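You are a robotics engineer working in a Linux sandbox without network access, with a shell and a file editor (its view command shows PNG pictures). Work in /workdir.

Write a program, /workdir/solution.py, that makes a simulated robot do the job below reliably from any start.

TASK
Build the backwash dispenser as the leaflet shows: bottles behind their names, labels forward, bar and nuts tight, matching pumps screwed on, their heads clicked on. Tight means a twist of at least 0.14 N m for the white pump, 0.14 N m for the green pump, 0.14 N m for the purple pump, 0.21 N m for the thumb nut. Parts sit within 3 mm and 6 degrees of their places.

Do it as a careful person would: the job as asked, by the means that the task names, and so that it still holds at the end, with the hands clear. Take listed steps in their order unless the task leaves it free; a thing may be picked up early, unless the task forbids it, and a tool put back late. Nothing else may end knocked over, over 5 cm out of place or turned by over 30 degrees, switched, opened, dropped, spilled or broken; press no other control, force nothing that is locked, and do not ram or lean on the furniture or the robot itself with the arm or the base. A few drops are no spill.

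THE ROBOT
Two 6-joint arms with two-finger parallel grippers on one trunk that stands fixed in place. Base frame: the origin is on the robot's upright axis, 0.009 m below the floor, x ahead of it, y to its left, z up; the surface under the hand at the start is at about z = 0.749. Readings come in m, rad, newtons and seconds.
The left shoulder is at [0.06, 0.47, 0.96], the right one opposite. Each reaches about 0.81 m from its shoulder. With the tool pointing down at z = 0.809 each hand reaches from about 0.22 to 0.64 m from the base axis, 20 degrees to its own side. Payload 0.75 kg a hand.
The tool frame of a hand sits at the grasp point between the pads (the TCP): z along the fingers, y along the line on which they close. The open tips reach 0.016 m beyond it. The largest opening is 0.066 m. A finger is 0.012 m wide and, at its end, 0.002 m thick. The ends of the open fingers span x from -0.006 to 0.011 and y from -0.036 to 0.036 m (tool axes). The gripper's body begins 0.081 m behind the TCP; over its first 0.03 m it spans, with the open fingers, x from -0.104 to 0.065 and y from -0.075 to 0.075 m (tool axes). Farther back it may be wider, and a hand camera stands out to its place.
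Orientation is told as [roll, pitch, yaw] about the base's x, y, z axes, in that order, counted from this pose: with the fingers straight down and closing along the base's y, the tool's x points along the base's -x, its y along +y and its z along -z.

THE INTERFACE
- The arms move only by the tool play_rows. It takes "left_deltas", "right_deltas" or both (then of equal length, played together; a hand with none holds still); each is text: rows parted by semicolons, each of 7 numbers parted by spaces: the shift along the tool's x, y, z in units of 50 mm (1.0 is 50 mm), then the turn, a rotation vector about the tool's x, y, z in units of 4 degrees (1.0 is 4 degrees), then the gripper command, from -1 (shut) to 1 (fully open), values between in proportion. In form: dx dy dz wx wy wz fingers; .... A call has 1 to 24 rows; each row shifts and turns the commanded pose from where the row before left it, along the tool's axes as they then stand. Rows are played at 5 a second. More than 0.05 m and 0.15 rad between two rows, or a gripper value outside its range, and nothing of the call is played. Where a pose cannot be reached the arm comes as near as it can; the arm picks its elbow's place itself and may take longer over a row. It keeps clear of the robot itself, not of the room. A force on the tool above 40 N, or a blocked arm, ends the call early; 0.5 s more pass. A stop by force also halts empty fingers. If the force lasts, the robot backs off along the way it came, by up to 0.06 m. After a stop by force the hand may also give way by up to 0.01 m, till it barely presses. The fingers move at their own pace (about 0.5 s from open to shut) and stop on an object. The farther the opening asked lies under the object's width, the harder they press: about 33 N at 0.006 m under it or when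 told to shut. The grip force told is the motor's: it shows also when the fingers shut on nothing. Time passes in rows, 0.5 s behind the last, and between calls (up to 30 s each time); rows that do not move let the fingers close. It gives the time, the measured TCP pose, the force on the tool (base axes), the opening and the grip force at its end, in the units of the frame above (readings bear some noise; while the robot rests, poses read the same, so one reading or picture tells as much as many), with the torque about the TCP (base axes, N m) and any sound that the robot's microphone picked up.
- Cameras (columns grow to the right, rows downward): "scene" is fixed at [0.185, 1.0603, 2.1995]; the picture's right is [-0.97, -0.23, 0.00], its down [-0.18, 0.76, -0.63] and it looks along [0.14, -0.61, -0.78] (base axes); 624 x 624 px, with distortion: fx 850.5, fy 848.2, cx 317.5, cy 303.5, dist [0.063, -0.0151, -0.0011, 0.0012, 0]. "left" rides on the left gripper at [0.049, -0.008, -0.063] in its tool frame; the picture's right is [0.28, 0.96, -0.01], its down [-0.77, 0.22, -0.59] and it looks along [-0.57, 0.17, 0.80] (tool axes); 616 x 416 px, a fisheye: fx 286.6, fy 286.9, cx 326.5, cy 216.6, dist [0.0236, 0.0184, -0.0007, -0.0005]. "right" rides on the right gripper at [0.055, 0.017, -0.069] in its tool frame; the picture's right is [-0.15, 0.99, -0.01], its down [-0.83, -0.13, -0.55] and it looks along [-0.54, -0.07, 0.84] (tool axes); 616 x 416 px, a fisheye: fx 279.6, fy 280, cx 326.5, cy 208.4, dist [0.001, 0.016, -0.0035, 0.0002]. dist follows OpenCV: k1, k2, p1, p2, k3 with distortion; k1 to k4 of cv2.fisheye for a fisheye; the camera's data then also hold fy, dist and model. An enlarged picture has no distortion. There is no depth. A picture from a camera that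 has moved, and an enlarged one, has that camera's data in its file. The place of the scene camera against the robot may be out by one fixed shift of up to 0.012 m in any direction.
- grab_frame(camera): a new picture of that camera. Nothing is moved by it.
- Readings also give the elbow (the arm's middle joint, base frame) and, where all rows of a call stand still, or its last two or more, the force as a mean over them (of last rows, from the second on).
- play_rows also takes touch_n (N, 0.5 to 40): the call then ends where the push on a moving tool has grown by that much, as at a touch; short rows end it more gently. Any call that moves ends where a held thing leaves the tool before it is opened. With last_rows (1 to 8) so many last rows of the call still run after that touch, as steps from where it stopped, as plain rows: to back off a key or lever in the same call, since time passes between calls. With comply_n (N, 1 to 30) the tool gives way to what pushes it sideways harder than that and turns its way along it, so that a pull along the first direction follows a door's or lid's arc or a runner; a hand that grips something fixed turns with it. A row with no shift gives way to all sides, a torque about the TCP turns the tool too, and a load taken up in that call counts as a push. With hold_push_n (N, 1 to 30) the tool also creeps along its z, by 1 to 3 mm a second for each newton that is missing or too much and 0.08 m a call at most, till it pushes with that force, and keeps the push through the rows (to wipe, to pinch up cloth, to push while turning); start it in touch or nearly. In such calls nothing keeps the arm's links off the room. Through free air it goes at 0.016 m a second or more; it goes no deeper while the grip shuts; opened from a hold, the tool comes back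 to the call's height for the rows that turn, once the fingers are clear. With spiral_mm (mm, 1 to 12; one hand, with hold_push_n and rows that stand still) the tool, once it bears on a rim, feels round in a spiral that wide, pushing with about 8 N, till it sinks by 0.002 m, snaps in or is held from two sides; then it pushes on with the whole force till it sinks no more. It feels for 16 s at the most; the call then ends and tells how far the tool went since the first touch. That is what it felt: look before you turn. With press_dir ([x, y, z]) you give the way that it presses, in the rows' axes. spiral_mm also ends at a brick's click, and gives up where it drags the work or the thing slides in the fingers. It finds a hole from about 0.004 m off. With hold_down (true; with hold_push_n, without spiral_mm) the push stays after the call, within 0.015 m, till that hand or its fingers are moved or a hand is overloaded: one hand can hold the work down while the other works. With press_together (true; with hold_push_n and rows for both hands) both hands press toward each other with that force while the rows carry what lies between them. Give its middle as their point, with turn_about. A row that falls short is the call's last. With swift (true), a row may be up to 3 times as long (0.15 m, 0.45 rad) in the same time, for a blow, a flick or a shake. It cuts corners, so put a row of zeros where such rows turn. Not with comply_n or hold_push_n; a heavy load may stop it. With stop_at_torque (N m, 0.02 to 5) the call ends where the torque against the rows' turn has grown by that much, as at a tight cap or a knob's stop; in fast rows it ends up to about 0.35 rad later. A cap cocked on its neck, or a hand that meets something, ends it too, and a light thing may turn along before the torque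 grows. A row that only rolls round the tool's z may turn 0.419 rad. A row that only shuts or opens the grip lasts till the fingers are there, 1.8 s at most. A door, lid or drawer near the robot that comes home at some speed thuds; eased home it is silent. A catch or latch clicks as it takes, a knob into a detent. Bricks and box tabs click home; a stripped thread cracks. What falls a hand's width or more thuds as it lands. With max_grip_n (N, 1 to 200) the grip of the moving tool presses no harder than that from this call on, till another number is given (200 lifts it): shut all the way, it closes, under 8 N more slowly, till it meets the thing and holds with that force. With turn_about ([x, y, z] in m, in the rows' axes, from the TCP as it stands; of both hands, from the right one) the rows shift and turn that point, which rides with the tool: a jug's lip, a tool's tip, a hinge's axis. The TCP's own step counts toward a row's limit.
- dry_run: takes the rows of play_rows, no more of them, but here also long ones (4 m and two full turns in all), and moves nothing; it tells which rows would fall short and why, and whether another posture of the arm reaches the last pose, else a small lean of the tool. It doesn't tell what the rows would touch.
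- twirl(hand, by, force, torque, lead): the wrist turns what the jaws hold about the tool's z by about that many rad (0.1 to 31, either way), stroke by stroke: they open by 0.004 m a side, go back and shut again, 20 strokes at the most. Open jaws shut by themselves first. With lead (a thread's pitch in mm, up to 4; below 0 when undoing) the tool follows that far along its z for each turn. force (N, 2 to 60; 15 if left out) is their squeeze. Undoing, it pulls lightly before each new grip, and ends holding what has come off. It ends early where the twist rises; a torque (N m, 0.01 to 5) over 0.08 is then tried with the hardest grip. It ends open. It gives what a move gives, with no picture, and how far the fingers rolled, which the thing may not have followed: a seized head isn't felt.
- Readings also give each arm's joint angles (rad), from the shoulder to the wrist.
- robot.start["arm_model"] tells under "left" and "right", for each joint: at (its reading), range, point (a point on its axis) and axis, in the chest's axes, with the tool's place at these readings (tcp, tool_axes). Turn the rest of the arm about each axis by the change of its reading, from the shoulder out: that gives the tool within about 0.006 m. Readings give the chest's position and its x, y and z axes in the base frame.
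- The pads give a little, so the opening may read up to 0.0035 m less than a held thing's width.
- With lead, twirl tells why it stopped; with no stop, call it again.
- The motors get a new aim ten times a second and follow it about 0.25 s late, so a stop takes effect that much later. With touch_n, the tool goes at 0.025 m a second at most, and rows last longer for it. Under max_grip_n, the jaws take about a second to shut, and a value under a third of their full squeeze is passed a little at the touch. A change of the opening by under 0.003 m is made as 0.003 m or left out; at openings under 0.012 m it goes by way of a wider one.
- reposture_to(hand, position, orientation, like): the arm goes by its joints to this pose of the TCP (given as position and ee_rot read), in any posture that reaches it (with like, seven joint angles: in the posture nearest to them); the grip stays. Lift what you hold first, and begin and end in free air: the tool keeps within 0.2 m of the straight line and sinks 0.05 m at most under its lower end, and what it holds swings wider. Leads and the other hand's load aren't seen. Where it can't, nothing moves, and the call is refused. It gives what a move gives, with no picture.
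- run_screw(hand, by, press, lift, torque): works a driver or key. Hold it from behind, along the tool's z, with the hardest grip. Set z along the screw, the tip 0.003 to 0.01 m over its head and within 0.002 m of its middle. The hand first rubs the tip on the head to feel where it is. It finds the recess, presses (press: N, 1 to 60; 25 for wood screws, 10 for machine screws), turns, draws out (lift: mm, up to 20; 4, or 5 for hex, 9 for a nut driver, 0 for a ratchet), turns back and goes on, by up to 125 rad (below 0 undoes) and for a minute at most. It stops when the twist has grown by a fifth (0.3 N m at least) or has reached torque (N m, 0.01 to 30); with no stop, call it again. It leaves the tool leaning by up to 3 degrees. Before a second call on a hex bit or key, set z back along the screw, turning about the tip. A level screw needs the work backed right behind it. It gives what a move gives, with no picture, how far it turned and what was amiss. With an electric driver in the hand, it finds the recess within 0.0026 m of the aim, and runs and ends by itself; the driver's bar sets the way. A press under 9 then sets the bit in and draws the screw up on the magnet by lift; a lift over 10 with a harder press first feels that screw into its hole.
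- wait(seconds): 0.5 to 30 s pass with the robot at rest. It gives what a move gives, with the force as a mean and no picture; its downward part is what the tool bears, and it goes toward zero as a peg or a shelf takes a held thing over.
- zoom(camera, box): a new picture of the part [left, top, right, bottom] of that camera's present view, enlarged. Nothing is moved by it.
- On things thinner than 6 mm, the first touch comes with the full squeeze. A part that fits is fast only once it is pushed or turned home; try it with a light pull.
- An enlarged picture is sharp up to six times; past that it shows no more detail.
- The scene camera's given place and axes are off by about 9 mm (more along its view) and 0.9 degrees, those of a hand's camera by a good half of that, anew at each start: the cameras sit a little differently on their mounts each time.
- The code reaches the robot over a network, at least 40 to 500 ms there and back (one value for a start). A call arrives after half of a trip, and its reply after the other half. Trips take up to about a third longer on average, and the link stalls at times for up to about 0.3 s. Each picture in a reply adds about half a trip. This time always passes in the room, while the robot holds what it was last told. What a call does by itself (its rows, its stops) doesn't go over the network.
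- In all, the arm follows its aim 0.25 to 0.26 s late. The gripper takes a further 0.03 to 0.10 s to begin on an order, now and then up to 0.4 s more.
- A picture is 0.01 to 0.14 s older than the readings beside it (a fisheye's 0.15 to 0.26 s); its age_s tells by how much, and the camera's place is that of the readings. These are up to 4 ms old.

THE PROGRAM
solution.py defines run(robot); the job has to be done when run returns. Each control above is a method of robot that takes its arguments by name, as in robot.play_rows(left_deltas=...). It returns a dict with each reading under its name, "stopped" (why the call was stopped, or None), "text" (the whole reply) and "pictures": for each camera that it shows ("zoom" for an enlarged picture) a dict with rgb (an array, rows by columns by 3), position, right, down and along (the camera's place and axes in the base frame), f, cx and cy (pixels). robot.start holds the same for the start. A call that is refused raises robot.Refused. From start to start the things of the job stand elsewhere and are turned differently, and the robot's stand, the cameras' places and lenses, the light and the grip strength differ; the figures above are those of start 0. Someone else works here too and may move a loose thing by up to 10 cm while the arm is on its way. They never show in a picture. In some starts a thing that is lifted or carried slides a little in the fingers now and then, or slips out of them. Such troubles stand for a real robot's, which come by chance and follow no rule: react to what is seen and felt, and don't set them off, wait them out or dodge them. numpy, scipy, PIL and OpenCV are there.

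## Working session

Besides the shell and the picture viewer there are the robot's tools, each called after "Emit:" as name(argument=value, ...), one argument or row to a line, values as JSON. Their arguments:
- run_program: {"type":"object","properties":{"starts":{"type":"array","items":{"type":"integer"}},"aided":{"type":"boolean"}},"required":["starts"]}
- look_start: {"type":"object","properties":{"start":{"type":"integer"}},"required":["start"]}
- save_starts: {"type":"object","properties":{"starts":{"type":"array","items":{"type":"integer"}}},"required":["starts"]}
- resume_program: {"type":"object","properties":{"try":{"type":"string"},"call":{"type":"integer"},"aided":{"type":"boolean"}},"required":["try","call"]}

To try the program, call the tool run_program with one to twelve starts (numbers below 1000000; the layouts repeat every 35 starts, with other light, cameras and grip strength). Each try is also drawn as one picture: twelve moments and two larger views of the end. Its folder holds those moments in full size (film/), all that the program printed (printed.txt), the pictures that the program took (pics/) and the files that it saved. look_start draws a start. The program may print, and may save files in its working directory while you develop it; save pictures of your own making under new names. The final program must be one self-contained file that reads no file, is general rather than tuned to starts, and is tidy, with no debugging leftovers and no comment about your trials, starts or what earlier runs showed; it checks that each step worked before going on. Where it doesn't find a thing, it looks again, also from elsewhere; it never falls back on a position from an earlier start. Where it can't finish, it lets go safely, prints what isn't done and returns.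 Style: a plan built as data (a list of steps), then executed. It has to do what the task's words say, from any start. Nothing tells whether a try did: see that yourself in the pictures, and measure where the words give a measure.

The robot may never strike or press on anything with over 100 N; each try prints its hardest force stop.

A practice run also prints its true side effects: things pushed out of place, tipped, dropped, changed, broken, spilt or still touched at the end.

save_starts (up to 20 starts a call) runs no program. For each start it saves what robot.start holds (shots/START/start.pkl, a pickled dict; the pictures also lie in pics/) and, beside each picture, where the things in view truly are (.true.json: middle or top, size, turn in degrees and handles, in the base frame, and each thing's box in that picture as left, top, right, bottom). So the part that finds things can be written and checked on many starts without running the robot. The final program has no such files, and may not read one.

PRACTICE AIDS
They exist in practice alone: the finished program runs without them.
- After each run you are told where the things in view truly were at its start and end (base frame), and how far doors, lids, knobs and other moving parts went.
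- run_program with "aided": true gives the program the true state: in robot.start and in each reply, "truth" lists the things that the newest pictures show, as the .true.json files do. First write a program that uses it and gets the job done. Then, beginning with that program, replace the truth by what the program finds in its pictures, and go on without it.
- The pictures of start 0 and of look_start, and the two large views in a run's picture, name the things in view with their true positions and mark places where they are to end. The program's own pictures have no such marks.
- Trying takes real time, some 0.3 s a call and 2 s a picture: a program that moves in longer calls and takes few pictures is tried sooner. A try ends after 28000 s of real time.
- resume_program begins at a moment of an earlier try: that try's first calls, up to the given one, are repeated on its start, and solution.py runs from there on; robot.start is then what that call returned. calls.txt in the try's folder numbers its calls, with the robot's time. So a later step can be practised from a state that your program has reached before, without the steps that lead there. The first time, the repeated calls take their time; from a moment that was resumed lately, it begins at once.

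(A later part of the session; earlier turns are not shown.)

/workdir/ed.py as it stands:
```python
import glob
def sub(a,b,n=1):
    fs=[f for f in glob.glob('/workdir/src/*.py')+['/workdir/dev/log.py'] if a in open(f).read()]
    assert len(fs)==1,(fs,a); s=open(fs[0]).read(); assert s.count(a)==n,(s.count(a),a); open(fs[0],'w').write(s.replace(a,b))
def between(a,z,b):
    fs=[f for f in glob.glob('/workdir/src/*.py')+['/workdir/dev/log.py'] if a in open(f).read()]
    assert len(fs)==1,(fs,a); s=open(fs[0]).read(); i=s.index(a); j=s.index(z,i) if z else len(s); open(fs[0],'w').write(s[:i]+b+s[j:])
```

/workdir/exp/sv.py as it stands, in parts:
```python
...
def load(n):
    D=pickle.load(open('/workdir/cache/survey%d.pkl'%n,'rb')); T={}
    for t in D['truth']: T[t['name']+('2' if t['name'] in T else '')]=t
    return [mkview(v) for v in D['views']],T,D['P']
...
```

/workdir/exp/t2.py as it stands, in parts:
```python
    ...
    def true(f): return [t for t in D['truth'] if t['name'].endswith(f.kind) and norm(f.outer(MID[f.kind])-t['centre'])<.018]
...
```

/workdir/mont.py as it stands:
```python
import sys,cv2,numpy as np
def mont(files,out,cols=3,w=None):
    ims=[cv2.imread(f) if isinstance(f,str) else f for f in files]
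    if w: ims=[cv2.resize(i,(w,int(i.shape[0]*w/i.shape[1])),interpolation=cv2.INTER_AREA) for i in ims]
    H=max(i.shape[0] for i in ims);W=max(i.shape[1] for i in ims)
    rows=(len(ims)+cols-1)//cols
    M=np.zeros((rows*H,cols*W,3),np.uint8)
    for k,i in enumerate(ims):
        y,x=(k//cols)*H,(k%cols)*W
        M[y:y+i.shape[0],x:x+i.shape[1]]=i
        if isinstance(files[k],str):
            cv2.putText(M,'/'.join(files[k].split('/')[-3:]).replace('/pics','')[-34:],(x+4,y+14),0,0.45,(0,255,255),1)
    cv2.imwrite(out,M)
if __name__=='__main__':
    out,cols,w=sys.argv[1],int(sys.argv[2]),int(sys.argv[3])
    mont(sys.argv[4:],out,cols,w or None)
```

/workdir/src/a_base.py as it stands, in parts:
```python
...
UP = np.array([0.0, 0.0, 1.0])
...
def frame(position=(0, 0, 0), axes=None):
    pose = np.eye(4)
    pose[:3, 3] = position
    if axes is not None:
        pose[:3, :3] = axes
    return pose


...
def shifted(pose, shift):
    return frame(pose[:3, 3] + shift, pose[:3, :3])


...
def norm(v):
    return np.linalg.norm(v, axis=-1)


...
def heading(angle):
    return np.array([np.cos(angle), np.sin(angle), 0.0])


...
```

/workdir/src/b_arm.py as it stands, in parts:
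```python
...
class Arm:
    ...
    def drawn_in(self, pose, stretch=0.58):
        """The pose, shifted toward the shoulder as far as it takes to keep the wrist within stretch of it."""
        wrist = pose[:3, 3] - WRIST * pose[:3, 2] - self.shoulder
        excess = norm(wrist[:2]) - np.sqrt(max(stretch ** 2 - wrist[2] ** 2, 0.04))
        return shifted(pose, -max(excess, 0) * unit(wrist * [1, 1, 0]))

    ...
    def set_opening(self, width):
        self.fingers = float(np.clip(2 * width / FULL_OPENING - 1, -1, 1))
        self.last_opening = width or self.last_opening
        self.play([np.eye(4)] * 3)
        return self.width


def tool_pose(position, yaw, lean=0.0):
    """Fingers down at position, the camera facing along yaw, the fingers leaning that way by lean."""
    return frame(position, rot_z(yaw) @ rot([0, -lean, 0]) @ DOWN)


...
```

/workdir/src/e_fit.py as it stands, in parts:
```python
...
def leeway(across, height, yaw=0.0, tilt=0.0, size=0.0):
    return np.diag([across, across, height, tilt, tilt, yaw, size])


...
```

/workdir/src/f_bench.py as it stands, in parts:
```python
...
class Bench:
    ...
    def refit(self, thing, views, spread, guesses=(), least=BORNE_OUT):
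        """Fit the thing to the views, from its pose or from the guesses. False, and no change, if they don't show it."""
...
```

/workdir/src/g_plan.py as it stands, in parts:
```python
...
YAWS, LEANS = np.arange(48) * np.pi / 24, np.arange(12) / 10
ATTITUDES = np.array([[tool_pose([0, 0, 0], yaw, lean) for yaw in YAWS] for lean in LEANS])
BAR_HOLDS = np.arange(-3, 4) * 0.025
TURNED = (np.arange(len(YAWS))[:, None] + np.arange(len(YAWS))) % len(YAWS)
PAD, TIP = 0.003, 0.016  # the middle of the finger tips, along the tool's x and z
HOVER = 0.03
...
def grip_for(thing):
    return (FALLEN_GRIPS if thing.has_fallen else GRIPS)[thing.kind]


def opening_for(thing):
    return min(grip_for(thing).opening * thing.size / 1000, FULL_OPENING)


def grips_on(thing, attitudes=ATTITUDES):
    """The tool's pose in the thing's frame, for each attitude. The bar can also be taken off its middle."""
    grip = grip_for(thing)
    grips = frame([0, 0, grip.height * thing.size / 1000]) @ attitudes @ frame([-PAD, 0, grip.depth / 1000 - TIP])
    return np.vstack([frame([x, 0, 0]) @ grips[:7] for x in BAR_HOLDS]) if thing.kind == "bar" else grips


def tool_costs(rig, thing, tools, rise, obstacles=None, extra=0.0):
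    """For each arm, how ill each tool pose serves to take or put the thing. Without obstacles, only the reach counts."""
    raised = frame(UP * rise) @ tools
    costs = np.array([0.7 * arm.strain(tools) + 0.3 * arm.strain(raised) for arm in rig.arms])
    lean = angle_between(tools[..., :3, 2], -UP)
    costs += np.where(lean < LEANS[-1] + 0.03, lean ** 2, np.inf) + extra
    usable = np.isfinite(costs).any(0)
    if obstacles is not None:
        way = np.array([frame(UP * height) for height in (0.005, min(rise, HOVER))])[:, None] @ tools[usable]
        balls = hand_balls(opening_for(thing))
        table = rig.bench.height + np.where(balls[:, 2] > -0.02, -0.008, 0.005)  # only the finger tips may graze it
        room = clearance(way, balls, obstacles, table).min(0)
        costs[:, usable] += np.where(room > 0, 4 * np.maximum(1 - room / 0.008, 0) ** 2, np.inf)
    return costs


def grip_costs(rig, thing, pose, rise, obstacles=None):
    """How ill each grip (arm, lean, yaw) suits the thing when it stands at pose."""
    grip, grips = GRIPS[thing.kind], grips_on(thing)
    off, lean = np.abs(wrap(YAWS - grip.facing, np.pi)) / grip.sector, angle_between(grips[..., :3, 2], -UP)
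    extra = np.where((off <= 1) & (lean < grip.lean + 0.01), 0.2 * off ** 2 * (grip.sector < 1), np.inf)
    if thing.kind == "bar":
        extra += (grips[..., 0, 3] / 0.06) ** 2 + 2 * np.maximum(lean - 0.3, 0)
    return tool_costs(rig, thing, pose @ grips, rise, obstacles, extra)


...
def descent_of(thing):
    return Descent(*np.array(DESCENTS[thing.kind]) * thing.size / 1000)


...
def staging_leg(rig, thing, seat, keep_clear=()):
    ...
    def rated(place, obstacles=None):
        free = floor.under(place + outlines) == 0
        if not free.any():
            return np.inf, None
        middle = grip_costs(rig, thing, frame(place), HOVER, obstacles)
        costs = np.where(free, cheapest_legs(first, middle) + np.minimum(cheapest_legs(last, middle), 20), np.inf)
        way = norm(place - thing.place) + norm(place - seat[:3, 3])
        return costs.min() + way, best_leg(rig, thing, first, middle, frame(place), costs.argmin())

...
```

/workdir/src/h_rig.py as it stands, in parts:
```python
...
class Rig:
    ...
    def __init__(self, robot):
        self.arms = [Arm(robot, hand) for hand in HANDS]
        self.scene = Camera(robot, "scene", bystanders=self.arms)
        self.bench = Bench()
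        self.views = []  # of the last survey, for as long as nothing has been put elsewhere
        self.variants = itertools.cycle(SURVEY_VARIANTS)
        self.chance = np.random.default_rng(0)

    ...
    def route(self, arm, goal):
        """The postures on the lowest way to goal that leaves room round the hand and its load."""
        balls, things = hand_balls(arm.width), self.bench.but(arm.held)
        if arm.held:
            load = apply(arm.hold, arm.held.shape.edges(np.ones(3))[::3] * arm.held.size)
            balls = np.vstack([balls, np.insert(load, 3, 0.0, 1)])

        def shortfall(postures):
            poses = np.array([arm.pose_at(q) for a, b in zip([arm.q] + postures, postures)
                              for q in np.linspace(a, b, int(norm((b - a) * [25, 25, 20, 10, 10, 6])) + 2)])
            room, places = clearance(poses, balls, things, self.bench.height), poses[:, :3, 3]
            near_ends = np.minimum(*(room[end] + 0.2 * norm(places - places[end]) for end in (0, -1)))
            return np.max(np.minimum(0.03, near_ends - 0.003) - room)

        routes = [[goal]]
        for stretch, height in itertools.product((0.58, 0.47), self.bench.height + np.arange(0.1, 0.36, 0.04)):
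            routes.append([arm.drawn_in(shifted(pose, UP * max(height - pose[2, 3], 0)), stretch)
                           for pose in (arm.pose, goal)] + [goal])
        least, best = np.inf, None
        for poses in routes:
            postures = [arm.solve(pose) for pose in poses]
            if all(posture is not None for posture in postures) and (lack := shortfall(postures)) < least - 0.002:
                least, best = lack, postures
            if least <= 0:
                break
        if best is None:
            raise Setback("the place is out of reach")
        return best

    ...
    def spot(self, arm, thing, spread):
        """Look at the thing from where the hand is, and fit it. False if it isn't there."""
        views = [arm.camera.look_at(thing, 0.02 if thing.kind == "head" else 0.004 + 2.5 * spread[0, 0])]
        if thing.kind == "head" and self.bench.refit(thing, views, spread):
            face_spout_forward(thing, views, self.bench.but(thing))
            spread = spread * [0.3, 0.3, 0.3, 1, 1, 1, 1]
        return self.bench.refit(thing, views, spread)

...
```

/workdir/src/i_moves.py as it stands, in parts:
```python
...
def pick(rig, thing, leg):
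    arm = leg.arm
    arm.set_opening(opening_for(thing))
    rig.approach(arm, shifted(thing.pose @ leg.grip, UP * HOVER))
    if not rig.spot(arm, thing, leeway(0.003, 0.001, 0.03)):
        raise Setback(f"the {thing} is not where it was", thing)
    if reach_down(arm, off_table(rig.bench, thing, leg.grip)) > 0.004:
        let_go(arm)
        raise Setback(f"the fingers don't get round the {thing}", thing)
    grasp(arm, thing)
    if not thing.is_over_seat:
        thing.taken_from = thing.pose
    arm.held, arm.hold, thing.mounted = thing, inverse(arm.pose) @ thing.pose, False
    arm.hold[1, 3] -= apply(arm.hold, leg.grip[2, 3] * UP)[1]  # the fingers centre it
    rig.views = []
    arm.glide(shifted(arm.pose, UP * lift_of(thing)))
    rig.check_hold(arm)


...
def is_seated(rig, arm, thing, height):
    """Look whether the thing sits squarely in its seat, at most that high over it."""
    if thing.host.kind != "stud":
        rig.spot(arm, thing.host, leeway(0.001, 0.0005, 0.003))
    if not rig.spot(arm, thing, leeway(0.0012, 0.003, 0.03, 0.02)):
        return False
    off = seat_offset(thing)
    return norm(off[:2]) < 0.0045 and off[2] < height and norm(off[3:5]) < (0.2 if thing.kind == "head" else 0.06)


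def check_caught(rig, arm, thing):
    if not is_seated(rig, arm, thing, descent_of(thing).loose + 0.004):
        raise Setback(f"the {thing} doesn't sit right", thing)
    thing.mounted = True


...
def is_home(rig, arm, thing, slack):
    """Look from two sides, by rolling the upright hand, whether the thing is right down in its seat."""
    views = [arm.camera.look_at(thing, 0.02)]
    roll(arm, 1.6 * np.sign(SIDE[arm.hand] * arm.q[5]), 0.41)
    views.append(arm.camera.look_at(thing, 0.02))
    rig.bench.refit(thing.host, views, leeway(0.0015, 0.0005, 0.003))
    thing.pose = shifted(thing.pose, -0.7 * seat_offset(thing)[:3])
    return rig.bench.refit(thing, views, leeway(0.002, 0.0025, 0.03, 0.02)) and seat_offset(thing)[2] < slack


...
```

```bash
cd /workdir && for s in 76 77 83 86; do echo == $s; grep -n -B5 -E "EXC Setback the (fingers|base is|bar didn)" runs/047_start$s/log.txt | sed -E 's/ +/ /g' | cut -c1-330 | head -26; done
```

```text
== 76
87-323/578 STEP 7 lay the locking bar on cpu28
88-323/578 pick bar left lean 0.2 cost 3.1 r 0.28->0.60 to [384.3 -35.3 828.9] y-58.8 t0.0
89-331/602 fit#35 bar 0.85 [0.2 0.2 0.4 0. 0. 1.6] [326.1 374.4 740.1] y83.6 t0.0 T[325 376 746] y-96 t0
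90-342/618 lower m12.0 0.2/21.8 0.2/17.9 0.2/16.3 0.2/15.2 0.3/13.1 0.1/11.9 0.2/9.8 0.5/8.7 1.1/5.8 0.3/2.9 1.7/-0.8 F [-6.1 4.7 2.7]
91-346/625 grasp w58.1 g0 [320.2 325.3 789. ] T[325 376 746] y-96 t0
92:346/625 EXC Setback the fingers missed the bar
== 77
97-355/504 MOVED dispenser base [-20. -14. 0.] yaw 8.0 tilt 0 since 353
98-355/504 MOVED white shampoo bottle [-28. -34. 9.] yaw 9.0 tilt 15 since 353
99-355/504 MOVED green conditioner bottle [-21. -14. 0.] yaw 8.0 tilt 0 since 353
100-355/504 MOVED purple toner bottle [-11. -7. 0.] yaw 7.0 tilt 0 since 353
101-355/504 fit#39 base 0.31 NO [-3.5 0.9 -0.6 0. 0. -0.9] [347. -8.9 733.7] y-57.3 t0.0 T[329 -22 798] y-49 t0
102:355/504 EXC Setback the base is not where it was
== 83
134-444/634 seated purple bottle True [ 0.4 -0.1 0.4 -0.8 -2.6 -14. ]
135-444/634 STEP 7 lay the locking bar on cpu39
136-444/634 pick bar left lean 0.1 cost 3.2 r 0.50->0.58 to [348.7 -30.1 843.3] y85.9 t0.0
137-450/646 fit#44 bar 0.85 [-0.3 0.3 -0.3 0. 0. 1.5] [528.4 290.8 758.6] y119.1 t0.0 T[528 295 762] y-60 t0
138-461/659 lower m12.0 0.4/22.1 0.1/17.6 0.7/15.7 1.8/13.7 0.4/12.0 0.7/10.9 0.8/10.3 0.8/9.0 0.4/7.4 0.6/4.5 0.9/4.2 F [ 5.2 1.8 11.7]
139:464/663 EXC Setback the fingers don't get round the bar
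--
150-492/709 fit#54 purple head 0.76 [0.2 0.1 0.1 0. 0. 7. ] [ 339.1 -394.8 747.9] y-9.1 t0.0 T[ 343 -403 757] y-8 t0
151-492/709 STEP 7 lay the locking bar on cpu41
152-492/709 pick bar left lean 0.1 cost 3.3 r 0.50->0.58 to [349.1 -29.8 843.6] y85.8 t0.0
153-497/723 fit#55 bar 0.85 [-0.4 0.6 0. 0. 0. 0.9] [528.5 290.9 758.7] y119.1 t0.0 T[528 295 762] y-60 t0
154-508/735 lower m12.0 0.6/22.1 0.7/17.8 0.6/15.5 0.6/14.4 1.2/11.7 0.3/10.5 0.6/8.6 0.8/6.4 0.4/4.1 0.3/4.0 1.3/4.1 F [-0.5 0.1 12.6]
155:511/739 EXC Setback the fingers don't get round the bar
--
166-538/781 fit#65 purple head 0.70 [-0.1 -0.2 0. 0. 0. 2.1] [ 339. -394.9 748. ] y-8.9 t0.0 T[ 343 -403 757] y-8 t0
167-538/781 STEP 7 lay the locking bar on cpu44
168-538/781 pick bar left lean 0.1 cost 3.0 r 0.50->0.58 to [349.1 -29.8 843.4] y85.7 t0.0
169-543/795 fit#66 bar 0.87 [-0.3 -0. -0.7 0. 0. 1.3] [528.5 290.6 758.5] y119.2 t0.0 T[528 294 762] y-60 t0
170-555/808 lower m12.0 0.8/22.1 0.3/19.4 0.2/16.8 0.3/14.5 0.4/12.8 0.3/11.6 0.4/10.7 0.3/9.3 0.5/7.5 0.9/4.8 1.8/4.0 1.8/4.2 F [ 8.1 -0.8 13.6]
171:558/812 EXC Setback the fingers don't get round the bar
== 86
108-396/534 fit#42 bar 0.85 [ 0.9 -1.6 2.2 0. 0. -5.7] [287.6 210.6 760.2] y101.4 t0.0 T[291 210 760] y102 t0
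109-396/534 STEP 7 lay the locking bar on cpu42
110-396/534 pick bar left lean 0.2 cost 3.4 r 0.35->0.61 to [361.1 -58.4 846.4] y145.7 t0.0
111-403/548 fit#43 bar 0.80 [-0.7 -0.4 -2.6 0. 0. 2.6] [286.9 210.2 757.6] y101.5 t0.0 T[291 210 760] y102 t0
112-413/558 lower m12.0 1.4/21.2 1.5/17.6 0.7/15.5 0.8/14.7 0.4/13.8 0.5/13.0 0.6/11.2 0.8/8.8 1.0/6.1 0.6/5.7 F [-7. 7.2 12. ]
113:416/561 EXC Setback the fingers don't get round the bar
```

```bash
cd /workdir && cat src/d_model.py | sed -n 75,215p; python3 mont.py /tmp/m.jpg 4 420 runs/047_start83/f044.jpg runs/047_start76/f035.jpg runs/047_start86/f043.jpg runs/047_start80/f042.jpg; W=240 ./lg 047 77 322 356; grep -l '"bar rest"' shots/*/*.true.json shots/*/pics/*.true.json 2>/dev/null | head -1
```

```text
    def depth(self, up):
        """How far the shape reaches below its origin, if that direction is up."""
        aside = 10 * unit(np.cross(up, UP) + [1e-6, 0, 0])
        return -np.min(np.vstack([self.edges(aside), *self.hulls]) @ up)

    def distance(self, points):
        """How far each point is from the nearest solid, counted up to 0.1 m."""
        corners = np.vstack(self.hulls)
        near = np.all((points > corners.min(0) - 0.1) & (points < corners.max(0) + 0.1), -1)
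        distances, points = np.full(near.shape, 0.1), points[near]
        outside = [np.maximum(low - points, points - high) for low, high in self.boxes]
        outside += [np.stack([norm(points[:, :2] - [x, 0]) - radius, bottom - points[:, 2], points[:, 2] - top], 1)
                    for x, radius, bottom, top in self.rods]
        distances[near] = np.min([norm(np.maximum(d, 0)) for d in outside], axis=0, initial=0.1)
        return distances


PITCH, POST, BAR_SEAT, STUD_TOP = 75.0, 138.0, 103.0, 121.0  # on the base, in millimetres


def base_shape():
    shape = Shape().rectangle(0, 111.6, 35.9, 31.9, 7).box([-111.6, -35.9, 0], [111.6, 35.9, 31.9])
    shape.rectangle(0, 154.5, 41.8, 11.4, 14).box([-155, -42, 0], [155, 42, 11.4])
    for slot in (-1, 0, 1):
        shape.rectangle(slot * PITCH, 26.9, 26.9, 31.9, 7)
    for x in (-POST, POST):
        shape.rod(x, 7, 11.4, BAR_SEAT, 10).circle(x, 7, BAR_SEAT, 10)
        shape.rod(x, 2.95, BAR_SEAT, STUD_TOP - 1.6, 5).circle(x, 2, STUD_TOP, 8)
    return shape


def bottle_shape():
    shape = Shape().box([-26.2, -21.8, 4], [26.2, 21.8, 85]).box([-21.8, -26.2, 4], [21.8, 26.2, 85])
    shape.box([-21.8, -21.8, 0], [21.8, 21.8, 89.4]).rod(0, 11.85, 90, 116.5, 8).rod(0, 10.7, 116, 117.9)
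    for x, y, radius in itertools.product((-21.8, 21.8), (-21.8, 21.8), (-4, 4)):
        shape.line([x, y, 4], [x, y, 85], 10, radius)
        shape.line([x, y, 4], [-y, x, 4], 10, radius).line([x, y, 85], [-y, x, 85], 10, radius)
    shape.circle(0, 11.95, 90.3, 16).circle(0, 12, 106, 24)
    return shape.circle(0, 9.35, 117.9, 28).circle(0, 10.7, 117.9, 20)


def bar_shape():
    shape = Shape().rectangle(0, 152, 21, 6, 8).box([-152, -21, 0], [152, 21, 6])
    for slot in (-1, 0, 1):
        shape.circle(slot * PITCH, 13.5, 6, 24)
    return shape.circle(-POST, 3.5, 6, 8).circle(POST, 3.5, 6, 8)


def nut_shape():
    shape = Shape().rod(0, 7, 0, 3.8).rod(0, 13.5, 3.8, 12.9, 3).circle(0, 13.4, 3.8, 24).circle(0, 13.4, 12.9, 24)
    return shape.circle(0, 12.96, 13.7, 32).circle(0, 3.3, 13.7, 20).circle(0, 7, 0, 24).circle(0, 3.3, 0, 16)


def pump_shape():
    shape = Shape().rod(0, 2, -85, -20, 8).rod(0, 5, -20, 0)
    shape.rod(0, 16.2, 0, 16, 5).circle(0, 16, 0.2, 24).circle(0, 15.7, 17.2, 30)
    shape.rod(0, 6.5, 17.2, 25.2, 3).circle(0, 6.5, 17.2, 8).circle(0, 6.5, 25.2, 12)
    return shape.rod(0, 3.35, 25.2, 32.9, 4).circle(0, 3.35, 25.2, 10).circle(0, 3.35, 32.9, 8).circle(0, 2.6, 34.2, 12)


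def head_shape():
    shape = Shape().rod(0, 12.6, 16, 20).circle(0, 12.58, 20, 30).rod(0, 10.8, 0, 16, 6).circle(0, 10.8, 0, 20)
    for side in (-1, 1):
        shape.line([0, -14, 16.7], [0, -28, 16.7], 10, 2.9 * side)
    return shape.box([-2.3, -34, 14], [2.3, -10, 18.6]).circle(0, 4, 0, 12)


def stud_shape():
    return Shape().rod(0, 2.98, 0, 10.4, 9).circle(0, 2.98, 10.4, 12).circle(0, 2, 12, 16)


# The shape; the turn after which its edges look the same (0: round); the share of them that a survey bears out;
# in millimetres, the height of its foot over the table where it waits, and over the foot of the thing that it is
# mounted on; the other ways in which it can come to rest, each as a turn about its own axis and a tilt.
Kind = namedtuple("Kind", "shape period shows waits_at sits_at falls")
KINDS = {
    "base": Kind(base_shape(), np.pi, 0.5, 0, None, []),
    "stud": Kind(stud_shape(), 0, None, None, 109, []),
    "bottle": Kind(bottle_shape(), np.pi / 2, 0.5, 0, 12, [(0, np.pi / 2)]),
    "bar": Kind(bar_shape(), np.pi, 0.62, 12, BAR_SEAT, [(0, 0)]),
    "pump": Kind(pump_shape(), 0, 0.48, 100, 105, [(0, np.pi / 2)]),
    "head": Kind(head_shape(), 2 * np.pi, 0.57, 0, 25.3, [(0.3, 1.48), (np.pi - 0.3, 1.48), (0, np.pi)]),
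    "nut": Kind(nut_shape(), 0, 0.61, 0, 0, [(0, np.pi / 2), (0, np.pi)]),
}


def resting(kind, size, turn, tilt):
    """The pose of a thing that rests on the table, turned and tilted so, against the place under its foot."""
    axes = rot([0, tilt, 0]) @ rot_z(turn)
    return frame(UP * size * KINDS[kind].shape.depth(axes[2]), axes)


class Thing:
    """A thing's frame has its origin at the foot and z up; the front is toward -y."""

    def __init__(self, kind, pose=None, size=1.0, shape=None, colour=None):
        self.kind, self.pose, self.size, self.colour = kind, pose, size, colour
        self.shape = shape or KINDS[kind].shape
        self.host, self.along = None, 0.0  # what it goes on, and where along that
        self.mounted, self.engaged = False, False  # whether it is on, and whether its thread or catch may have taken
        self.label_found, self.taken_from = False, None

    def __str__(self):
        return f"{self.colour} {self.kind}" if self.colour else self.kind

    @property
    def place(self):
        return self.pose[:3, 3]

    @property
    def seat(self):
        return self.host.at(self.along, 0, KINDS[self.kind].sits_at)

    @property
    def bottom(self):
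        return self.place[2] - self.size * self.shape.depth(self.pose[2, :3])

    @property
    def has_fallen(self):
        return tilt_of(self.pose) > 0.8

    @property
    def is_over_seat(self):
        return self.host is not None and norm(gap(self.seat, self.pose)[:2]) < 0.025

    def at(self, x, y, z):
        """The frame at a place on the thing, given in millimetres of its nominal size."""
        return self.pose @ frame(np.array([x, y, z]) * self.size / 1000)

    def outer(self, points):
        return apply(self.pose, np.asarray(points) * self.size)

    def inner(self, points):
        return apply(inverse(self.pose), points) / self.size

    def hides(self, points, eye):
        return self.shape.hides(self.inner(points), self.inner(eye), -0.0006)

    def distance(self, points):
        return self.shape.distance(self.inner(points)) * self.size
327 lower m21.4 1.0/37.0 0.2/32.4 0.6/28.4 0.1/26.2 0.3/24.1 0.6/23.0 1.5/21.3 1.4/20.9 1.3/20.8 1.3/20.8 0.8/18.7 0.3/17.2 0.6/17.2 0.7/13.4 0.6/8.7 1.2/3.8 0.2/1.7 0.2/1.6 1.7/1.2 2.2/1.1 2.1/1.1 F [5.1 -6.4 6.9]
331 fit#35 base 0.77 [0.3 -0.7 0.4 0. 0. -0.1] [350.5 -9.7 734.2] y-57.2 t0.0 T[349 -8 798] y-57 t0
332 fit#36 purple bottle 0.84 [-0.5 1. -0.3 -4.7 1.2 13.8] [392.3 -74.2 745.9] y-56.3 t0.3 T[391 -73 809] y-56 t0
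332 seated purple bottle True [0.3 -0. -0.6 -4.9 -1.4 16.9]
332 STEP 7 lay the locking bar on cpu30
332 pick bar left lean 0.0 cost 3.2 r 0.23->0.56 to [350.5 -9.7 839.6] y122.8 t0.0
338 fit#37 bar 0.89 [0.5 -0.4 -0.1 0. 0. -2.2] [255.8 356.4 746.] y121.8 t0.0 T[253 357 752] y-58 t0
349 lower m12.0 1.2/21.9 0.3/17.9 0.3/16.2 0.3/14.3 0.6/12.8 1.5/11.3 0.9/9.9 0.9/8.0 0.7/6.1 0.3/3.2 0.6/0.5 F [-3.5 2.1 3.9]
350 grasp w42.1 g33 [285.3 310.6 759.4] T[254 357 752] y-58 t0
353 fit#38 bar 0.87 [0.5 -0. -3.1 -53.8 -26.9 0.4] [257.9 356.2 772.4] y121.8 t3.9 T[255 357 778] y-58 t4
355 MOVED dispenser base [-20. -14. 0.] yaw 8.0 tilt 0 since 353
355 MOVED white shampoo bottle [-28. -34. 9.] yaw 9.0 tilt 15 since 353
355 MOVED green conditioner bottle [-21. -14. 0.] yaw 8.0 tilt 0 since 353
355 MOVED purple toner bottle [-11. -7. 0.] yaw 7.0 tilt 0 since 353
355 fit#39 base 0.31 NO [-3.5 0.9 -0.6 0. 0. -0.9] [347. -8.9 733.7] y-57.3 t0.0 T[329 -22 798] y-49 t0
355 EXC Setback the base is not where it was
shots/0/pics/000_left.true.json
```

View /tmp/m.jpg

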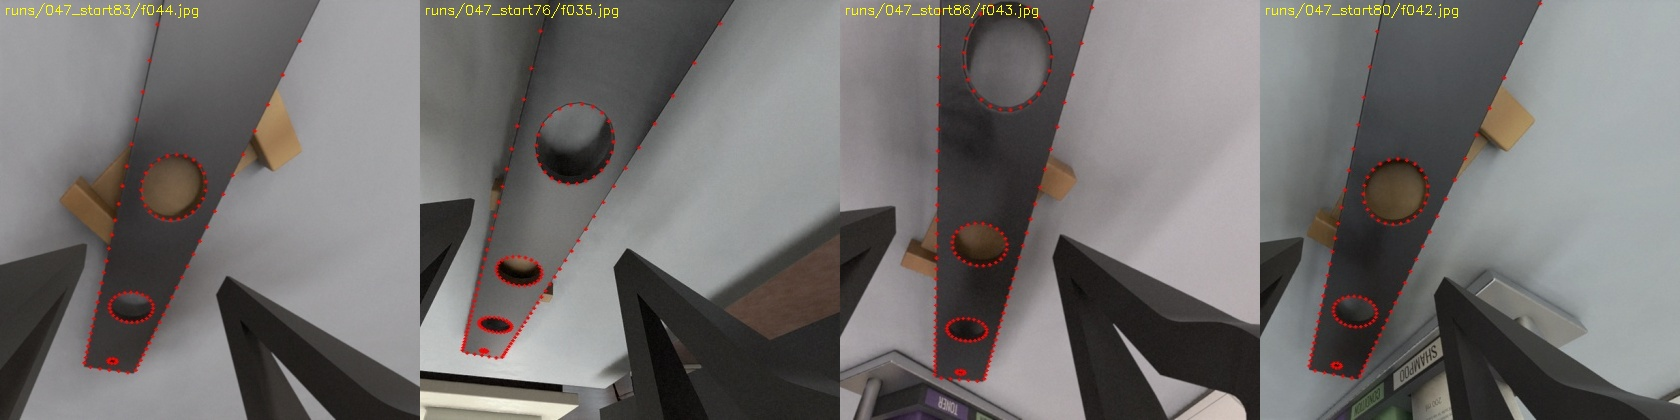

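```bash
cd /workdir && python3 - <<'E'
import json,glob,numpy as np
for s in range(0,35):
    f=glob.glob(f'shots/{s}/pics/*scene.true.json')
    if not f: continue
    T=json.load(open(f[0])); T=T['things'] if isinstance(T,dict) else T
    r=[t for t in T if t['name']=='bar rest']; b=[t for t in T if t['name']=='locking bar']
    if r and b:
        r,b=r[0],b[0]; a=np.radians(b['yaw']); d=(np.array(r['centre'])-b['centre'])[:2]@[[np.cos(a),-np.sin(a)],[np.sin(a),np.cos(a)]]
        print(s,r['size'],r['foot_top_z'],b['size'],b['foot_top_z'],np.round(d*1e3),(r['yaw']-b['yaw']+90)%180-90) if s<6 else print((np.round(d*1e3),(r['yaw']-b['yaw']+90)%180-90),end=' ')
E
ls runs/047_start83/pics | tail -3; ls runs/047_start83/film; python3 - <<'E'
import cv2
im=cv2.imread('/workdir/runs/047_start83/film.png'); print(im.shape)
E
```

```text
0 [0.087, 0.052, 0.013] [0.749, 0.762] [0.285, 0.039, 0.006] [0.762, 0.768] [4. 4.] 22.0
1 [0.084, 0.05, 0.011] [0.738, 0.749] [0.304, 0.042, 0.006] [0.749, 0.755] [-0.  3.] 0.0
2 [0.089, 0.053, 0.011] [0.749, 0.76] [0.299, 0.041, 0.006] [0.76, 0.766] [ 2. -5.] -11.0
3 [0.082, 0.049, 0.012] [0.748, 0.761] [0.3, 0.041, 0.006] [0.761, 0.766] [-1. -3.] -6.0
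4 [0.094, 0.055, 0.012] [0.731, 0.743] [0.294, 0.041, 0.006] [0.743, 0.749] [ 0. -2.] -5.0
5 [0.083, 0.049, 0.013] [0.746, 0.759] [0.304, 0.042, 0.006] [0.759, 0.765] [ 3. -5.] 0.0
(array([ 5., -3.]), 6.0) (array([-4., -3.]), 14.0) (array([2., 2.]), 10.0) (array([ 2., -2.]), -17.0) (array([-2.,  5.]), 26.0) (array([ 4., -5.]), 6.0) (array([-3., -1.]), -33.0) (array([ 1., -3.]), -16.0) (array([3., 3.]), 0.0) (array([3., 1.]), -20.0) (array([4., 1.]), 17.0) (array([5., 4.]), 12.0) (array([ 1., -2.]), 5.0) (array([-2.,  4.]), -18.0) (array([ 4., -2.]), 6.0) (array([-1.,  1.]), -8.0) (array([-3.,  3.]), 11.0) (array([0., 0.]), -5.0) (array([-3.,  4.]), -10.0) (array([ 1., -3.]), 7.0) (array([-2., -3.]), -18.0) (array([1., 3.]), -2.0) (array([-0.,  5.]), -13.0) (array([-5., -2.]), 0.0) (array([ 3., -4.]), -18.0) (array([-5., -3.]), -12.0) (array([-4.,  3.]), -10.0) (array([-2.,  2.]), -7.0) 996_zoom.png
997_zoom.json
997_zoom.png
00_0s.png
01_51s.png
02_125s.png
03_216s.png
04_334s.png
05_513s.png
06_783s.png
07_964s.png
08_1188s.png
09_1463s.png
10_1896s.png
11_2150s.png
(1000, 1280, 3)
```

```bash
cd /workdir && cat exp/ck.py | head -40; ls cache/ck | grep ^77_ | sort -t_ -k2 -n | tr '\n' ' '; W=200 ./lg 047 77 356 620 'pick|bar|EXC|grasp' | grep -v found | head -30
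```

```text
exec(open('/workdir/exp/sv.py').read())
np.set_printoptions(precision=1,suppress=True,linewidth=200)
class FR: pass
def ckrig(name):
    r=FR(); r.start=pickle.load(open(([f for f in ['/workdir/shots/%s/start.pkl'%name.split('_')[0]] if glob.glob(f)]+['/workdir/shots/0/start.pkl'])[0],'rb')); rig=Rig(r); D=pickle.load(open('/workdir/cache/ck/%s.pkl'%name,'rb')); B=rig.bench
    for a,x in zip(rig.arms,D['arms']): a.errors,a.told_mount,a.lead,a.fingers=x
    rig.scene.errors=D['scene']; B.height,B.size,B.edges=D['B']; B.missing=[]
    for n,(P,s,d) in D['fix'].items(): sh=Shape(); sh.__dict__.update(d); B.fixtures[n]=Thing(n,P,s,sh)
    for t,d in zip(B.parts,D['parts']): t.__dict__.update({**d,'shape':t.shape,'host':None if d['host'] is None else B.parts[d['host']]})
    return rig
def topview(rig,extra=(),k=500):
    B=rig.bench; X,Y=np.meshgrid(np.arange(.85,0,-1/k),np.arange(.65,-.65,-1/k),indexing='ij'); P=np.stack([X,Y,X*0+B.height+.008],-1); im=np.full(X.shape+(3,),255,np.uint8)
    im[B.in_from_edge(P)<0]=200
    for a in rig.arms: im[np.abs(a.distance(P)-.55)<.6/k]=(255,150,0)
    for t in B.things+list(extra): im[np.minimum(t.distance(P),t.distance(P+UP*.008))<.001]={'bottle':(0,150,0),'bar':(0,0,0),'nut':(0,0,255),'head':(255,0,255),'base':(150,80,80)}.get(t.kind,(90,150,190))
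    return im
def loadcase(f):
    D=pickle.load(open(f,'rb')); rig=ckrig(D['ck']); c,k=D['lost'].split(); p=rig.bench.one(k,c); rig.bench.missing=[p]; p.mounted=False
    return rig,p,[mkview(v) for v in D['views']],D['truth']
CASES=sorted(glob.glob('/workdir/cache/case_*.pkl'))
MID={'bottle':[0,0,.059],'pump':[0,0,-.0254],'head':[0,-.0112,.0105],'nut':[0,0,.007]}
def allcases():
    for f in CASES: yield f[-12:-4],lambda f=f:loadcase(f)
    for n in range(35,41):
        for k in (0,1,5,6):
            def g(n=n,k=k):
                rig=ckrig('%d_9999.0'%n); B=rig.bench; D=pickle.load(open('/workdir/cache/drop%d.pkl'%n,'rb')); M=B.all('head')+B.all('nut')+B.all('pump')[:2]+B.all('bottle')[:2]
                for m,P in zip(M,pickle.load(open('/workdir/cache/dropposes%d.pkl'%n,'rb'))):
                    if P is None: B.missing.append(m)
                    else: m.pose=P
                B.lose(M[k]); return rig,M[k],[mkview(v) for v in D['views']],[t for t in D['truth'] if t['name'].endswith(M[k].kind) and M[k].colour in t['name']][0]
            yield 'drop%d_%d'%(n,k),g
77_104.6.pkl 77_120.2.pkl 77_220.9.pkl 77_234.8.pkl 77_241.5.pkl 77_260.3.pkl 77_303.9.pkl 77_340.4.pkl 77_371.1.pkl 77_402.3.pkl 77_445.6.pkl 77_472.8.pkl 77_561.6.pkl 77_640.1.pkl 77_848.8.pkl 77_1058.5.pkl 77_1228.7.pkl 77_1387.3.pkl 77_1526.9.pkl 77_1629.2.pkl 77_1720.0.pkl 357 fit#40 bar 0.87 [3.1 -0.3 3.5 51.5 39.6 -51.8] [262.8 348.5 788.3] y115.8 t1.7 T[260 349 794] y-64 t2
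365 fit#41 bar 0.27 NO [4.8 2.5 0.6 0. 0. 23.4] [260.7 359.1 746.6] y120.4 t0.0 T[258 359 752] y-78 t0
365 EXC in recover Setback the bar didn't stay where it was put
393 fit#43 bar 0.16 NO [3.5 1.8 1. 0. 0. 2.2] [259.4 358.4 747.] y119.2 t0.0 T[258 359 752] y-78 t0
393 STEP 7 lay the locking bar on cpu35
393 pick bar left lean 0.1 cost 3.4 r 0.23->0.56 to [330.9 -21.9 839.] y-48.6 t0.0
398 fit#52 bar 0.91 [-0.6 0.2 -0.3 0. 0. 0.5] [259.7 359.3 746.1] y102.4 t0.0 T[258 359 752] y-78 t0
411 grasp w42.1 g32 [276.6 287.7 758.5] T[259 360 752] y-77 t0
414 fit#53 bar 0.85 [-0.3 0.8 -0.2 3.5 -1.1 2.6] [260. 361.1 775.2] y102.3 t0.1 T[258 361 781] y-78 t0
419 fit#55 bar 0.88 [-0.2 0.3 -0.3 -0. 2.9 -0.2] [344.6 82.7 909.8] y-49.0 t0.2 T[343 84 916] y131 t0
426 fit#58 bar 0.90 [-0.1 -0. -0.1 1.3 0.5 -1.1] [329.6 -23. 893.2] y-49.0 t0.5 T[328 -22 899] y131 t1
457 fit#60 bar 0.81 [0.1 -0.9 -4.9 0.6 3.7 -1.] [331.2 -23.9 837.9] y-48.6 t0.2 T[329 -23 844] y131 t0
457 seated bar True [-0. -1.8 -0.3 -2.8 1.6 -0.7]
457 pick nut right lean 0.0 cost 0.1 r 0.40->0.50 to [424.2 -128.1 844.5] y-63.5 t0.0
480 grasp w26.1 g33 [284. -133.3 751.9] T[283 -135 743] y-134 t0
526 grasp w26.1 g33 [423.8 -127.9 865.5] T[422 -127 861] y163 t0
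534 grasp w25.7 g33 [422.7 -128.7 864.] T[423 -127 860] y-110 t0
539 grasp w25.7 g33 [425. -128.6 865.9] T[421 -129 859] y-22 t0
544 grasp w25.7 g33 [423.7 -129. 864.] T[421 -129 858] y67 t0
550 grasp w25.7 g33 [425.1 -128.7 865.3] T[421 -129 857] y156 t0
556 grasp w25.7 g33 [424.8 -128.4 865.4] T[422 -129 857] y-114 t0
560 grasp w25.7 g34 [424.1 -128.7 864.6] T[422 -128 856] y-25 t0
565 grasp w25.7 g33 [424.9 -128.2 865.7] T[422 -128 855] y65 t0
578 pick nut right lean 0.3 cost 0.8 r 0.34->0.58 to [238.4 83.8 844.4] y-78.6 t0.0
596 grasp w26.5 g33 [329.1 -268. 752.4] T[327 -267 743] y124 t0
```

```bash
cd /workdir && cat > /tmp/e.py <<'E'
from ed import *
sub('''BAR_HOLDS = np.arange(-3, 4) * 0.025
''','''BAR_ATTITUDES = np.array([[tool_pose(along * heading(yaw), yaw, lean) for yaw in YAWS]
                          for along in (0, -0.07, 0.07) for lean in LEANS[:7]])  # between or beyond the ends of its rest
''')
sub('''    """The tool's pose in the thing's frame, for each attitude. The bar can also be taken off its middle."""
    grip = grip_for(thing)
    grips = frame([0, 0, grip.height * thing.size / 1000]) @ attitudes @ frame([-PAD, 0, grip.depth / 1000 - TIP])
    return np.vstack([frame([x, 0, 0]) @ grips[:7] for x in BAR_HOLDS]) if thing.kind == "bar" else grips
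''','''    """The tool's pose in the thing's frame, for each attitude."""
    grip, attitudes = grip_for(thing), BAR_ATTITUDES if thing.kind == "bar" else attitudes
    return frame([0, 0, grip.height * thing.size / 1000]) @ attitudes @ frame([-PAD, 0, grip.depth / 1000 - TIP])
''')
sub('''        extra += (grips[..., 0, 3] / 0.06) ** 2 + 2 * np.maximum(lean - 0.3, 0)''','''        extra += (grips[..., 0, 3] / 0.04) ** 2 + 2 * np.maximum(lean - 0.3, 0)''')
sub('''        middle = grip_costs(rig, thing, frame(place), HOVER, obstacles)''','''        middle = tool_costs(rig, thing, frame(place) @ grips_on(thing), HOVER, obstacles)''')
sub('''        for stretch, height in itertools.product((0.58, 0.47), self.bench.height + np.arange(0.1, 0.36, 0.04)):
            routes.append([arm.drawn_in(shifted(pose, UP * max(height - pose[2, 3], 0)), stretch)
                           for pose in (arm.pose, goal)] + [goal])
''','''        escapes = ([], [shifted(arm.pose, [0.07, 0, 0])])  # from under the robot's plate
        for escape, stretch, height in itertools.product(escapes, (0.58, 0.47), self.bench.height + np.arange(0.1, 0.36, 0.04)):
            routes.append(escape + [arm.drawn_in(shifted(pose, UP * max(height - pose[2, 3], 0)), stretch)
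                                    for pose in (escape or [arm.pose]) + [goal]] + [goal])
''')
E
PYTHONPATH=. python3 /tmp/e.py; grep -n -B4 -E "EXC Setback the (nut|white|green)" runs/047_start86/log.txt | sed -E 's/ +/ /g' | cut -c1-260
```

```text
188-668/877 fit#87 nut 0.86 [ 0.2 -0.4 0.2 -1. -1.6 0.9] [ 471.5 -134.4 890.9] y123.2 t0.1 T[ 476 -135 896] y62 t0
189-678/887 lower m6.4 1.8/28.3 2.7/20.2 1.2/14.8 0.7/12.9 0.4/10.0 0.4/8.4 0.8/6.2 0.6/5.1 0.1/2.7 0.1/1.1 F [ 2.7 2.8 10.2]
190-682/891 fit#88 nut 0.84 [-0.1 0.2 4. -2.5 -6.2 0.1] [ 472.5 -134.4 862.5] y122.7 t0.5 T[ 477 -134 864] y62 t0
191-682/891 seated nut False [-0.2 0.2 10.5 -8.7 2.1 -0. ]
192:682/891 EXC Setback the nut doesn't sit right
--
284-1015/1341 seated white pump True [ 1.4 -0.4 6.4 -2.1 2.6 0. ]
285-1021/1353 fit#123 white bottle 0.42 [-1.7 -3.7 0.1 -0. 0. 0.5] [ 418. -104.2 759. ] y145.5 t0.1 T[ 425 -101 814] y145 t0
286-1022/1353 fit#124 white pump 0.62 [ 1.2 5.7 -1.9 -6.1 -8.5 0.1] [420.5 -99. 866.2] y32.6 t0.6 T[ 425 -101 841] y61 t0
287-1022/1353 seated white pump False [ 2.6 5.3 4.5 -8.3 -6. -0. ]
288:1022/1353 EXC Setback the white pump doesn't sit right
--
355-1243/1627 fit#156 base 0.73 [ 0. -0. 0. 0. 0. -0.] [359.3 -61.3 748.2] y144.0 t0.0 T[363 -61 804] y144 t0
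356-1246/1629 fit#157 green bottle 0.45 [ 1.3 -5.3 -0.4 -0. 0. 1.3] [362.2 -65.4 758.9] y143.3 t0.2 T[363 -61 814] y143 t0
357-1246/1629 fit#158 green pump 0.37 NO [ -3.6 5. -0.3 -47.6 45.8 2.5] [358.3 -60.2 863.3] y30.8 t4.9 T[363 -61 835] y118 t0
358-1246/1629 home green pump False [-0.4 0.5 2.1 -3.7 22.9 -0.1]
359:1246/1629 EXC Setback the green pump isn't screwed down
--
366-1276/1677 STEP 11 screw the green pump tight cpu61
367-1282/1693 fit#164 green bottle 0.38 NO [-1.8 -3.7 0.1 0. -0. -0. ] [360.3 -68. 757.6] y143.3 t0.2 T[363 -61 814] y143 t0
368-1283/1693 fit#165 green pump 0.61 [ -2.3 5.3 0.1 -3.4 -23.5 0.2] [359.7 -58.9 862.3] y30.7 t0.2 T[363 -61 835] y118 t0
369-1283/1693 seated green pump False [-2.7 5.8 2.1 -7.1 -0.6 0. ]
370:1283/1693 EXC Setback the green pump doesn't sit right
--
377-1312/1744 STEP 11 screw the green pump tight cpu62
378-1318/1759 fit#171 green bottle 0.42 NO [ 0.4 3.9 -0. 0. 0. 0. ] [362.6 -60.4 757.5] y143.3 t0.2 T[363 -61 814] y144 t0
379-1319/1759 fit#172 green pump 0.72 [-1.4 0.4 -0.4 6.7 -8.8 0.1] [358.3 -58.5 862. ] y30.7 t0.5 T[363 -61 835] y120 t0
380-1319/1759 seated green pump False [-4.1 6.2 1.8 -0.4 -9.5 -0. ]
381:1319/1759 EXC Setback the green pump doesn't sit right
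```

```bash
cd /workdir && python3 mont.py /tmp/m.jpg 4 420 runs/047_start86/f{123,124,164,171}.jpg; W=200 ./lg 047 86 985 1022 'bottle|base|pump'; W=200 ./lg 047 86 640 682 'stud|nut'
```

```text
994 fit#119 white bottle 0.68 [0.1 0.2 0.1 0. -0. -1.2] [422.5 -100.2 758.8] y145.5 t0.1 T[426 -101 814] y145 t0
995 fit#120 white pump 0.74 [0. -0.1 0.1 -15. 15.3 -2.5] [421.5 -99.8 895.6] y32.6 t0.9 T[426 -100 870] y61 t0
1014 fit#121 white bottle 0.78 [-2.8 -0.3 0.1 0. -0. -0.9] [419.7 -100.5 758.9] y145.5 t0.1 T[425 -101 814] y145 t0
1015 fit#122 white pump 0.72 [-0.2 0.1 0.4 -26. 30.2 0.] [420.9 -101. 868.] y32.5 t0.1 T[425 -101 841] y61 t0
1015 seated white pump True [1.4 -0.4 6.4 -2.1 2.6 0.]
1021 fit#123 white bottle 0.42 [-1.7 -3.7 0.1 -0. 0. 0.5] [418. -104.2 759.] y145.5 t0.1 T[425 -101 814] y145 t0
1022 fit#124 white pump 0.62 [1.2 5.7 -1.9 -6.1 -8.5 0.1] [420.5 -99. 866.2] y32.6 t0.6 T[425 -101 841] y61 t0
1022 seated white pump False [2.6 5.3 4.5 -8.3 -6. -0.]
1022 EXC Setback the white pump doesn't sit right
643 fit#81 nut 0.84 [-0.5 2.4 -3.5 0. 0. 0.] [289.9 -309.9 744.4] y-0.0 t0.0 T[295 -313 752] y-62 t0
659 fit#82 nut 0.83 [-1. -0.5 1.3 -0.1 1.7 1.9] [288.6 -309.7 776.9] y0.0 t0.3 T[294 -312 783] y-61 t0
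662 fit#83 stud 0.85 [-0.9 -1.5 0.4 0. 0. 0.] [472.3 -134.3 852.9] y145.5 t0.0 
663 fit#84 nut 0.90 [-0. 0.1 -0.1 1.4 -6.8 1.8] [455.3 -97.4 907.8] y122.8 t0.3 T[460 -97 913] y61 t1
667 fit#85 stud 0.79 [0.4 -0.3 -0.9 0. 0. 0.] [472.7 -134.6 852.] y145.5 t0.0 
667 fit#86 stud 0.77 [-0.1 -0. 0. 0. 0. 0.] [472.6 -134.6 852.] y145.5 t0.0 
668 fit#87 nut 0.86 [0.2 -0.4 0.2 -1. -1.6 0.9] [471.5 -134.4 890.9] y123.2 t0.1 T[476 -135 896] y62 t0
682 fit#88 nut 0.84 [-0.1 0.2 4. -2.5 -6.2 0.1] [472.5 -134.4 862.5] y122.7 t0.5 T[477 -134 864] y62 t0
682 seated nut False [-0.2 0.2 10.5 -8.7 2.1 -0.]
682 EXC Setback the nut doesn't sit right
```

View /tmp/m.jpg

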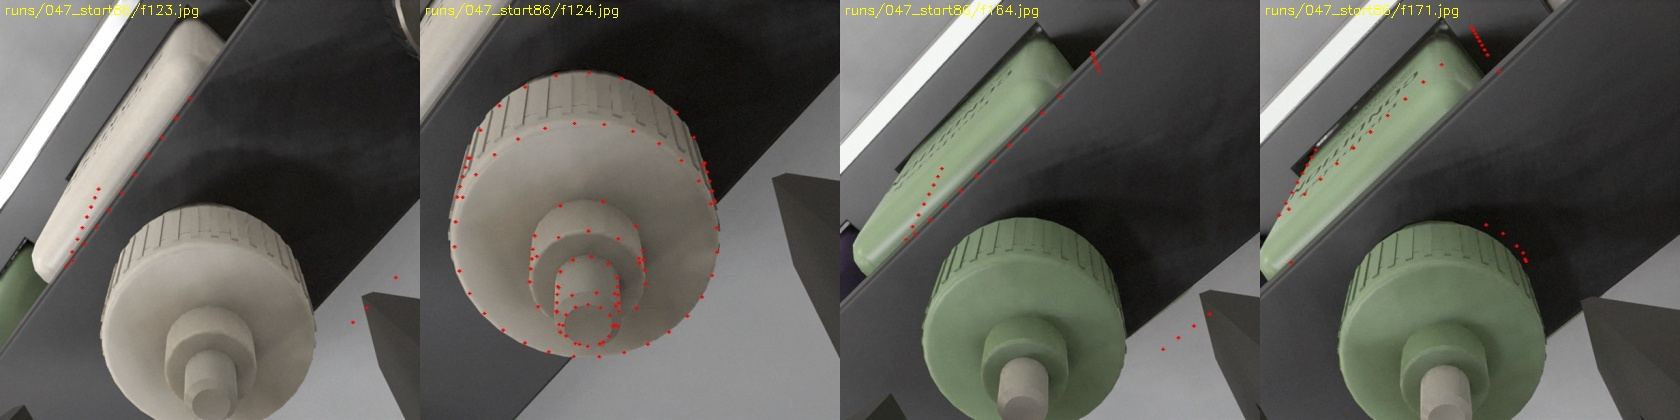

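```bash
cd /workdir && cat > /tmp/e.py <<'E'
from ed import *
sub('''    if thing.host.kind != "stud":
        rig.spot(''','''    if thing.kind not in ("nut", "pump"):  # these hide what they sit on
        rig.spot(''')
sub("norm(off[:2]) < 0.0045 and","norm(off[:2]) < 0.006 and")
sub("descent_of(thing).loose + 0.004):","descent_of(thing).loose + 0.005):")
sub('''    rig.bench.refit(thing.host, views, leeway(0.0015, 0.0005, 0.003))
''','''    if thing.kind != "pump":
        rig.bench.refit(thing.host, views, leeway(0.0015, 0.0005, 0.003))
''')
sub('''        self.variants = itertools''','''        self.tried = []  # the tool's pose at each grip so far
        self.variants = itertools''')
sub('''    arm = leg.arm
    arm.set_opening(opening_for(thing))
''','''    arm = leg.arm
    rig.tried.append(thing.pose @ leg.grip)
    arm.set_opening(opening_for(thing))
''')
sub('''4 * np.maximum(1 - room / 0.008, 0) ** 2, np.inf)
''','''4 * np.maximum(1 - room / 0.008, 0) ** 2, np.inf)
        for tried in rig.tried:  # where the same grip comes up again, it didn't work
            costs += 1.5 * np.exp(-np.sum(((tools - tried) * [2, 2, 2, 40]) ** 2, (-1, -2)))
''')
E
PYTHONPATH=. python3 /tmp/e.py; for r in $(ls runs | cut -d_ -f1 | sort -u); do n=$(ls -d runs/${r}_* | wc -l); f=$(grep -l FORCED runs/${r}_*/log.txt 2>/dev/null | wc -l); s=$(cat runs/${r}_*/printed.txt 2>/dev/null | grep "slipped out" | sed -E 's/.*: the (.*) slipped.*/\1/' | awk '{print $NF}' | tr '\n' ' '); p=$(cat runs/${r}_*/log.txt 2>/dev/null | grep -c " pick "); [ $p -gt 20 ] && echo $r n=$n forced=$f picks=$p slips: $s; done; cat dev/slip.py
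```

```text
037 n=8 forced=0 picks=85 slips: bar bar
038 n=12 forced=0 picks=134 slips: bar nut bottle
040 n=6 forced=0 picks=54 slips:
042 n=8 forced=0 picks=72 slips: bottle bottle bottle bottle bottle pump pump pump nut bottle nut pump bottle bottle bottle bottle bottle bar nut bottle
045 n=12 forced=0 picks=118 slips:
047 n=12 forced=0 picks=185 slips: pump

RNG=np.random.default_rng(start_no()); DROPPED=set(); G.setdefault('p',1.0)
@patch(None,'pick')
def _(old,rig,thing,leg):
    G['fuse']=None
    if id(thing) not in DROPPED and not thing.has_fallen and RNG.random()<G['p']:
        G['fuse']=lift_of(thing)+RNG.uniform(0,1)*(norm(thing.place-leg.goal[:3,3])+.25)
    DROPPED.add(id(thing)); return old(rig,thing,leg)
@patch(Arm,'play')
def _(old,self,steps,**k):
    if self.held and G.get('fuse') is not None:
        for i,s in enumerate(steps[:16]):
            G['fuse']-=norm(s[:3,3])
            if G['fuse']<0:
                rows=[self.row(s) for s in steps[:i]]; self.fingers=min(1,2*(self.width+.02)/.066-1); rows+=[self.row(s) for s in (steps[i:i+3]+[np.eye(4)]*5)[:5]]; self.fingers=-1
                self.read(self.robot.play_rows(**{self.hand+'_deltas':';'.join(rows)})); G['fuse']=None; log('DROP',self.held,self.pose[:3,3]*1e3); self.lead*=0
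                self.read(self.robot.play_rows(**{self.hand+'_deltas':';'.join([self.row(np.eye(4))]*5)}))
                return old(self,[np.eye(4)]*3) and False
    return old(self,steps,**k)
@patch(None,'carry_out')
def _(old,rig,step):
    try: return old(rig,step)
    except (Failed,StopIteration,IndexError) as e:
        B=rig.bench; gone=[p for p in B.parts if p in B.missing or p.has_fallen]; log('GIVEUP',step.text,e,*gone)
        rig.arms[0].robot.grab_frame(camera='scene')
        for p in gone: log('GIVEUP truth',tr(p))
        for a in rig.arms: withdraw(rig,a)
        if not gone or any(p.kind in('bottle','bar','base') for p in gone): raise Failed(str(e))
        for p in gone:
            p.pose=frame([2,2,0]); p.mounted=True; p.skip=True
            if p.kind=='pump': B.one('head',p.colour).skip=True
        B.missing=[]
for _n in ('carry_in','screw_down','press_home','aim_spout'):
    @patch(None,_n)
    def _(old,rig,thing,*a):
        if not getattr(thing,'skip',0): return old(rig,thing,*a)
```

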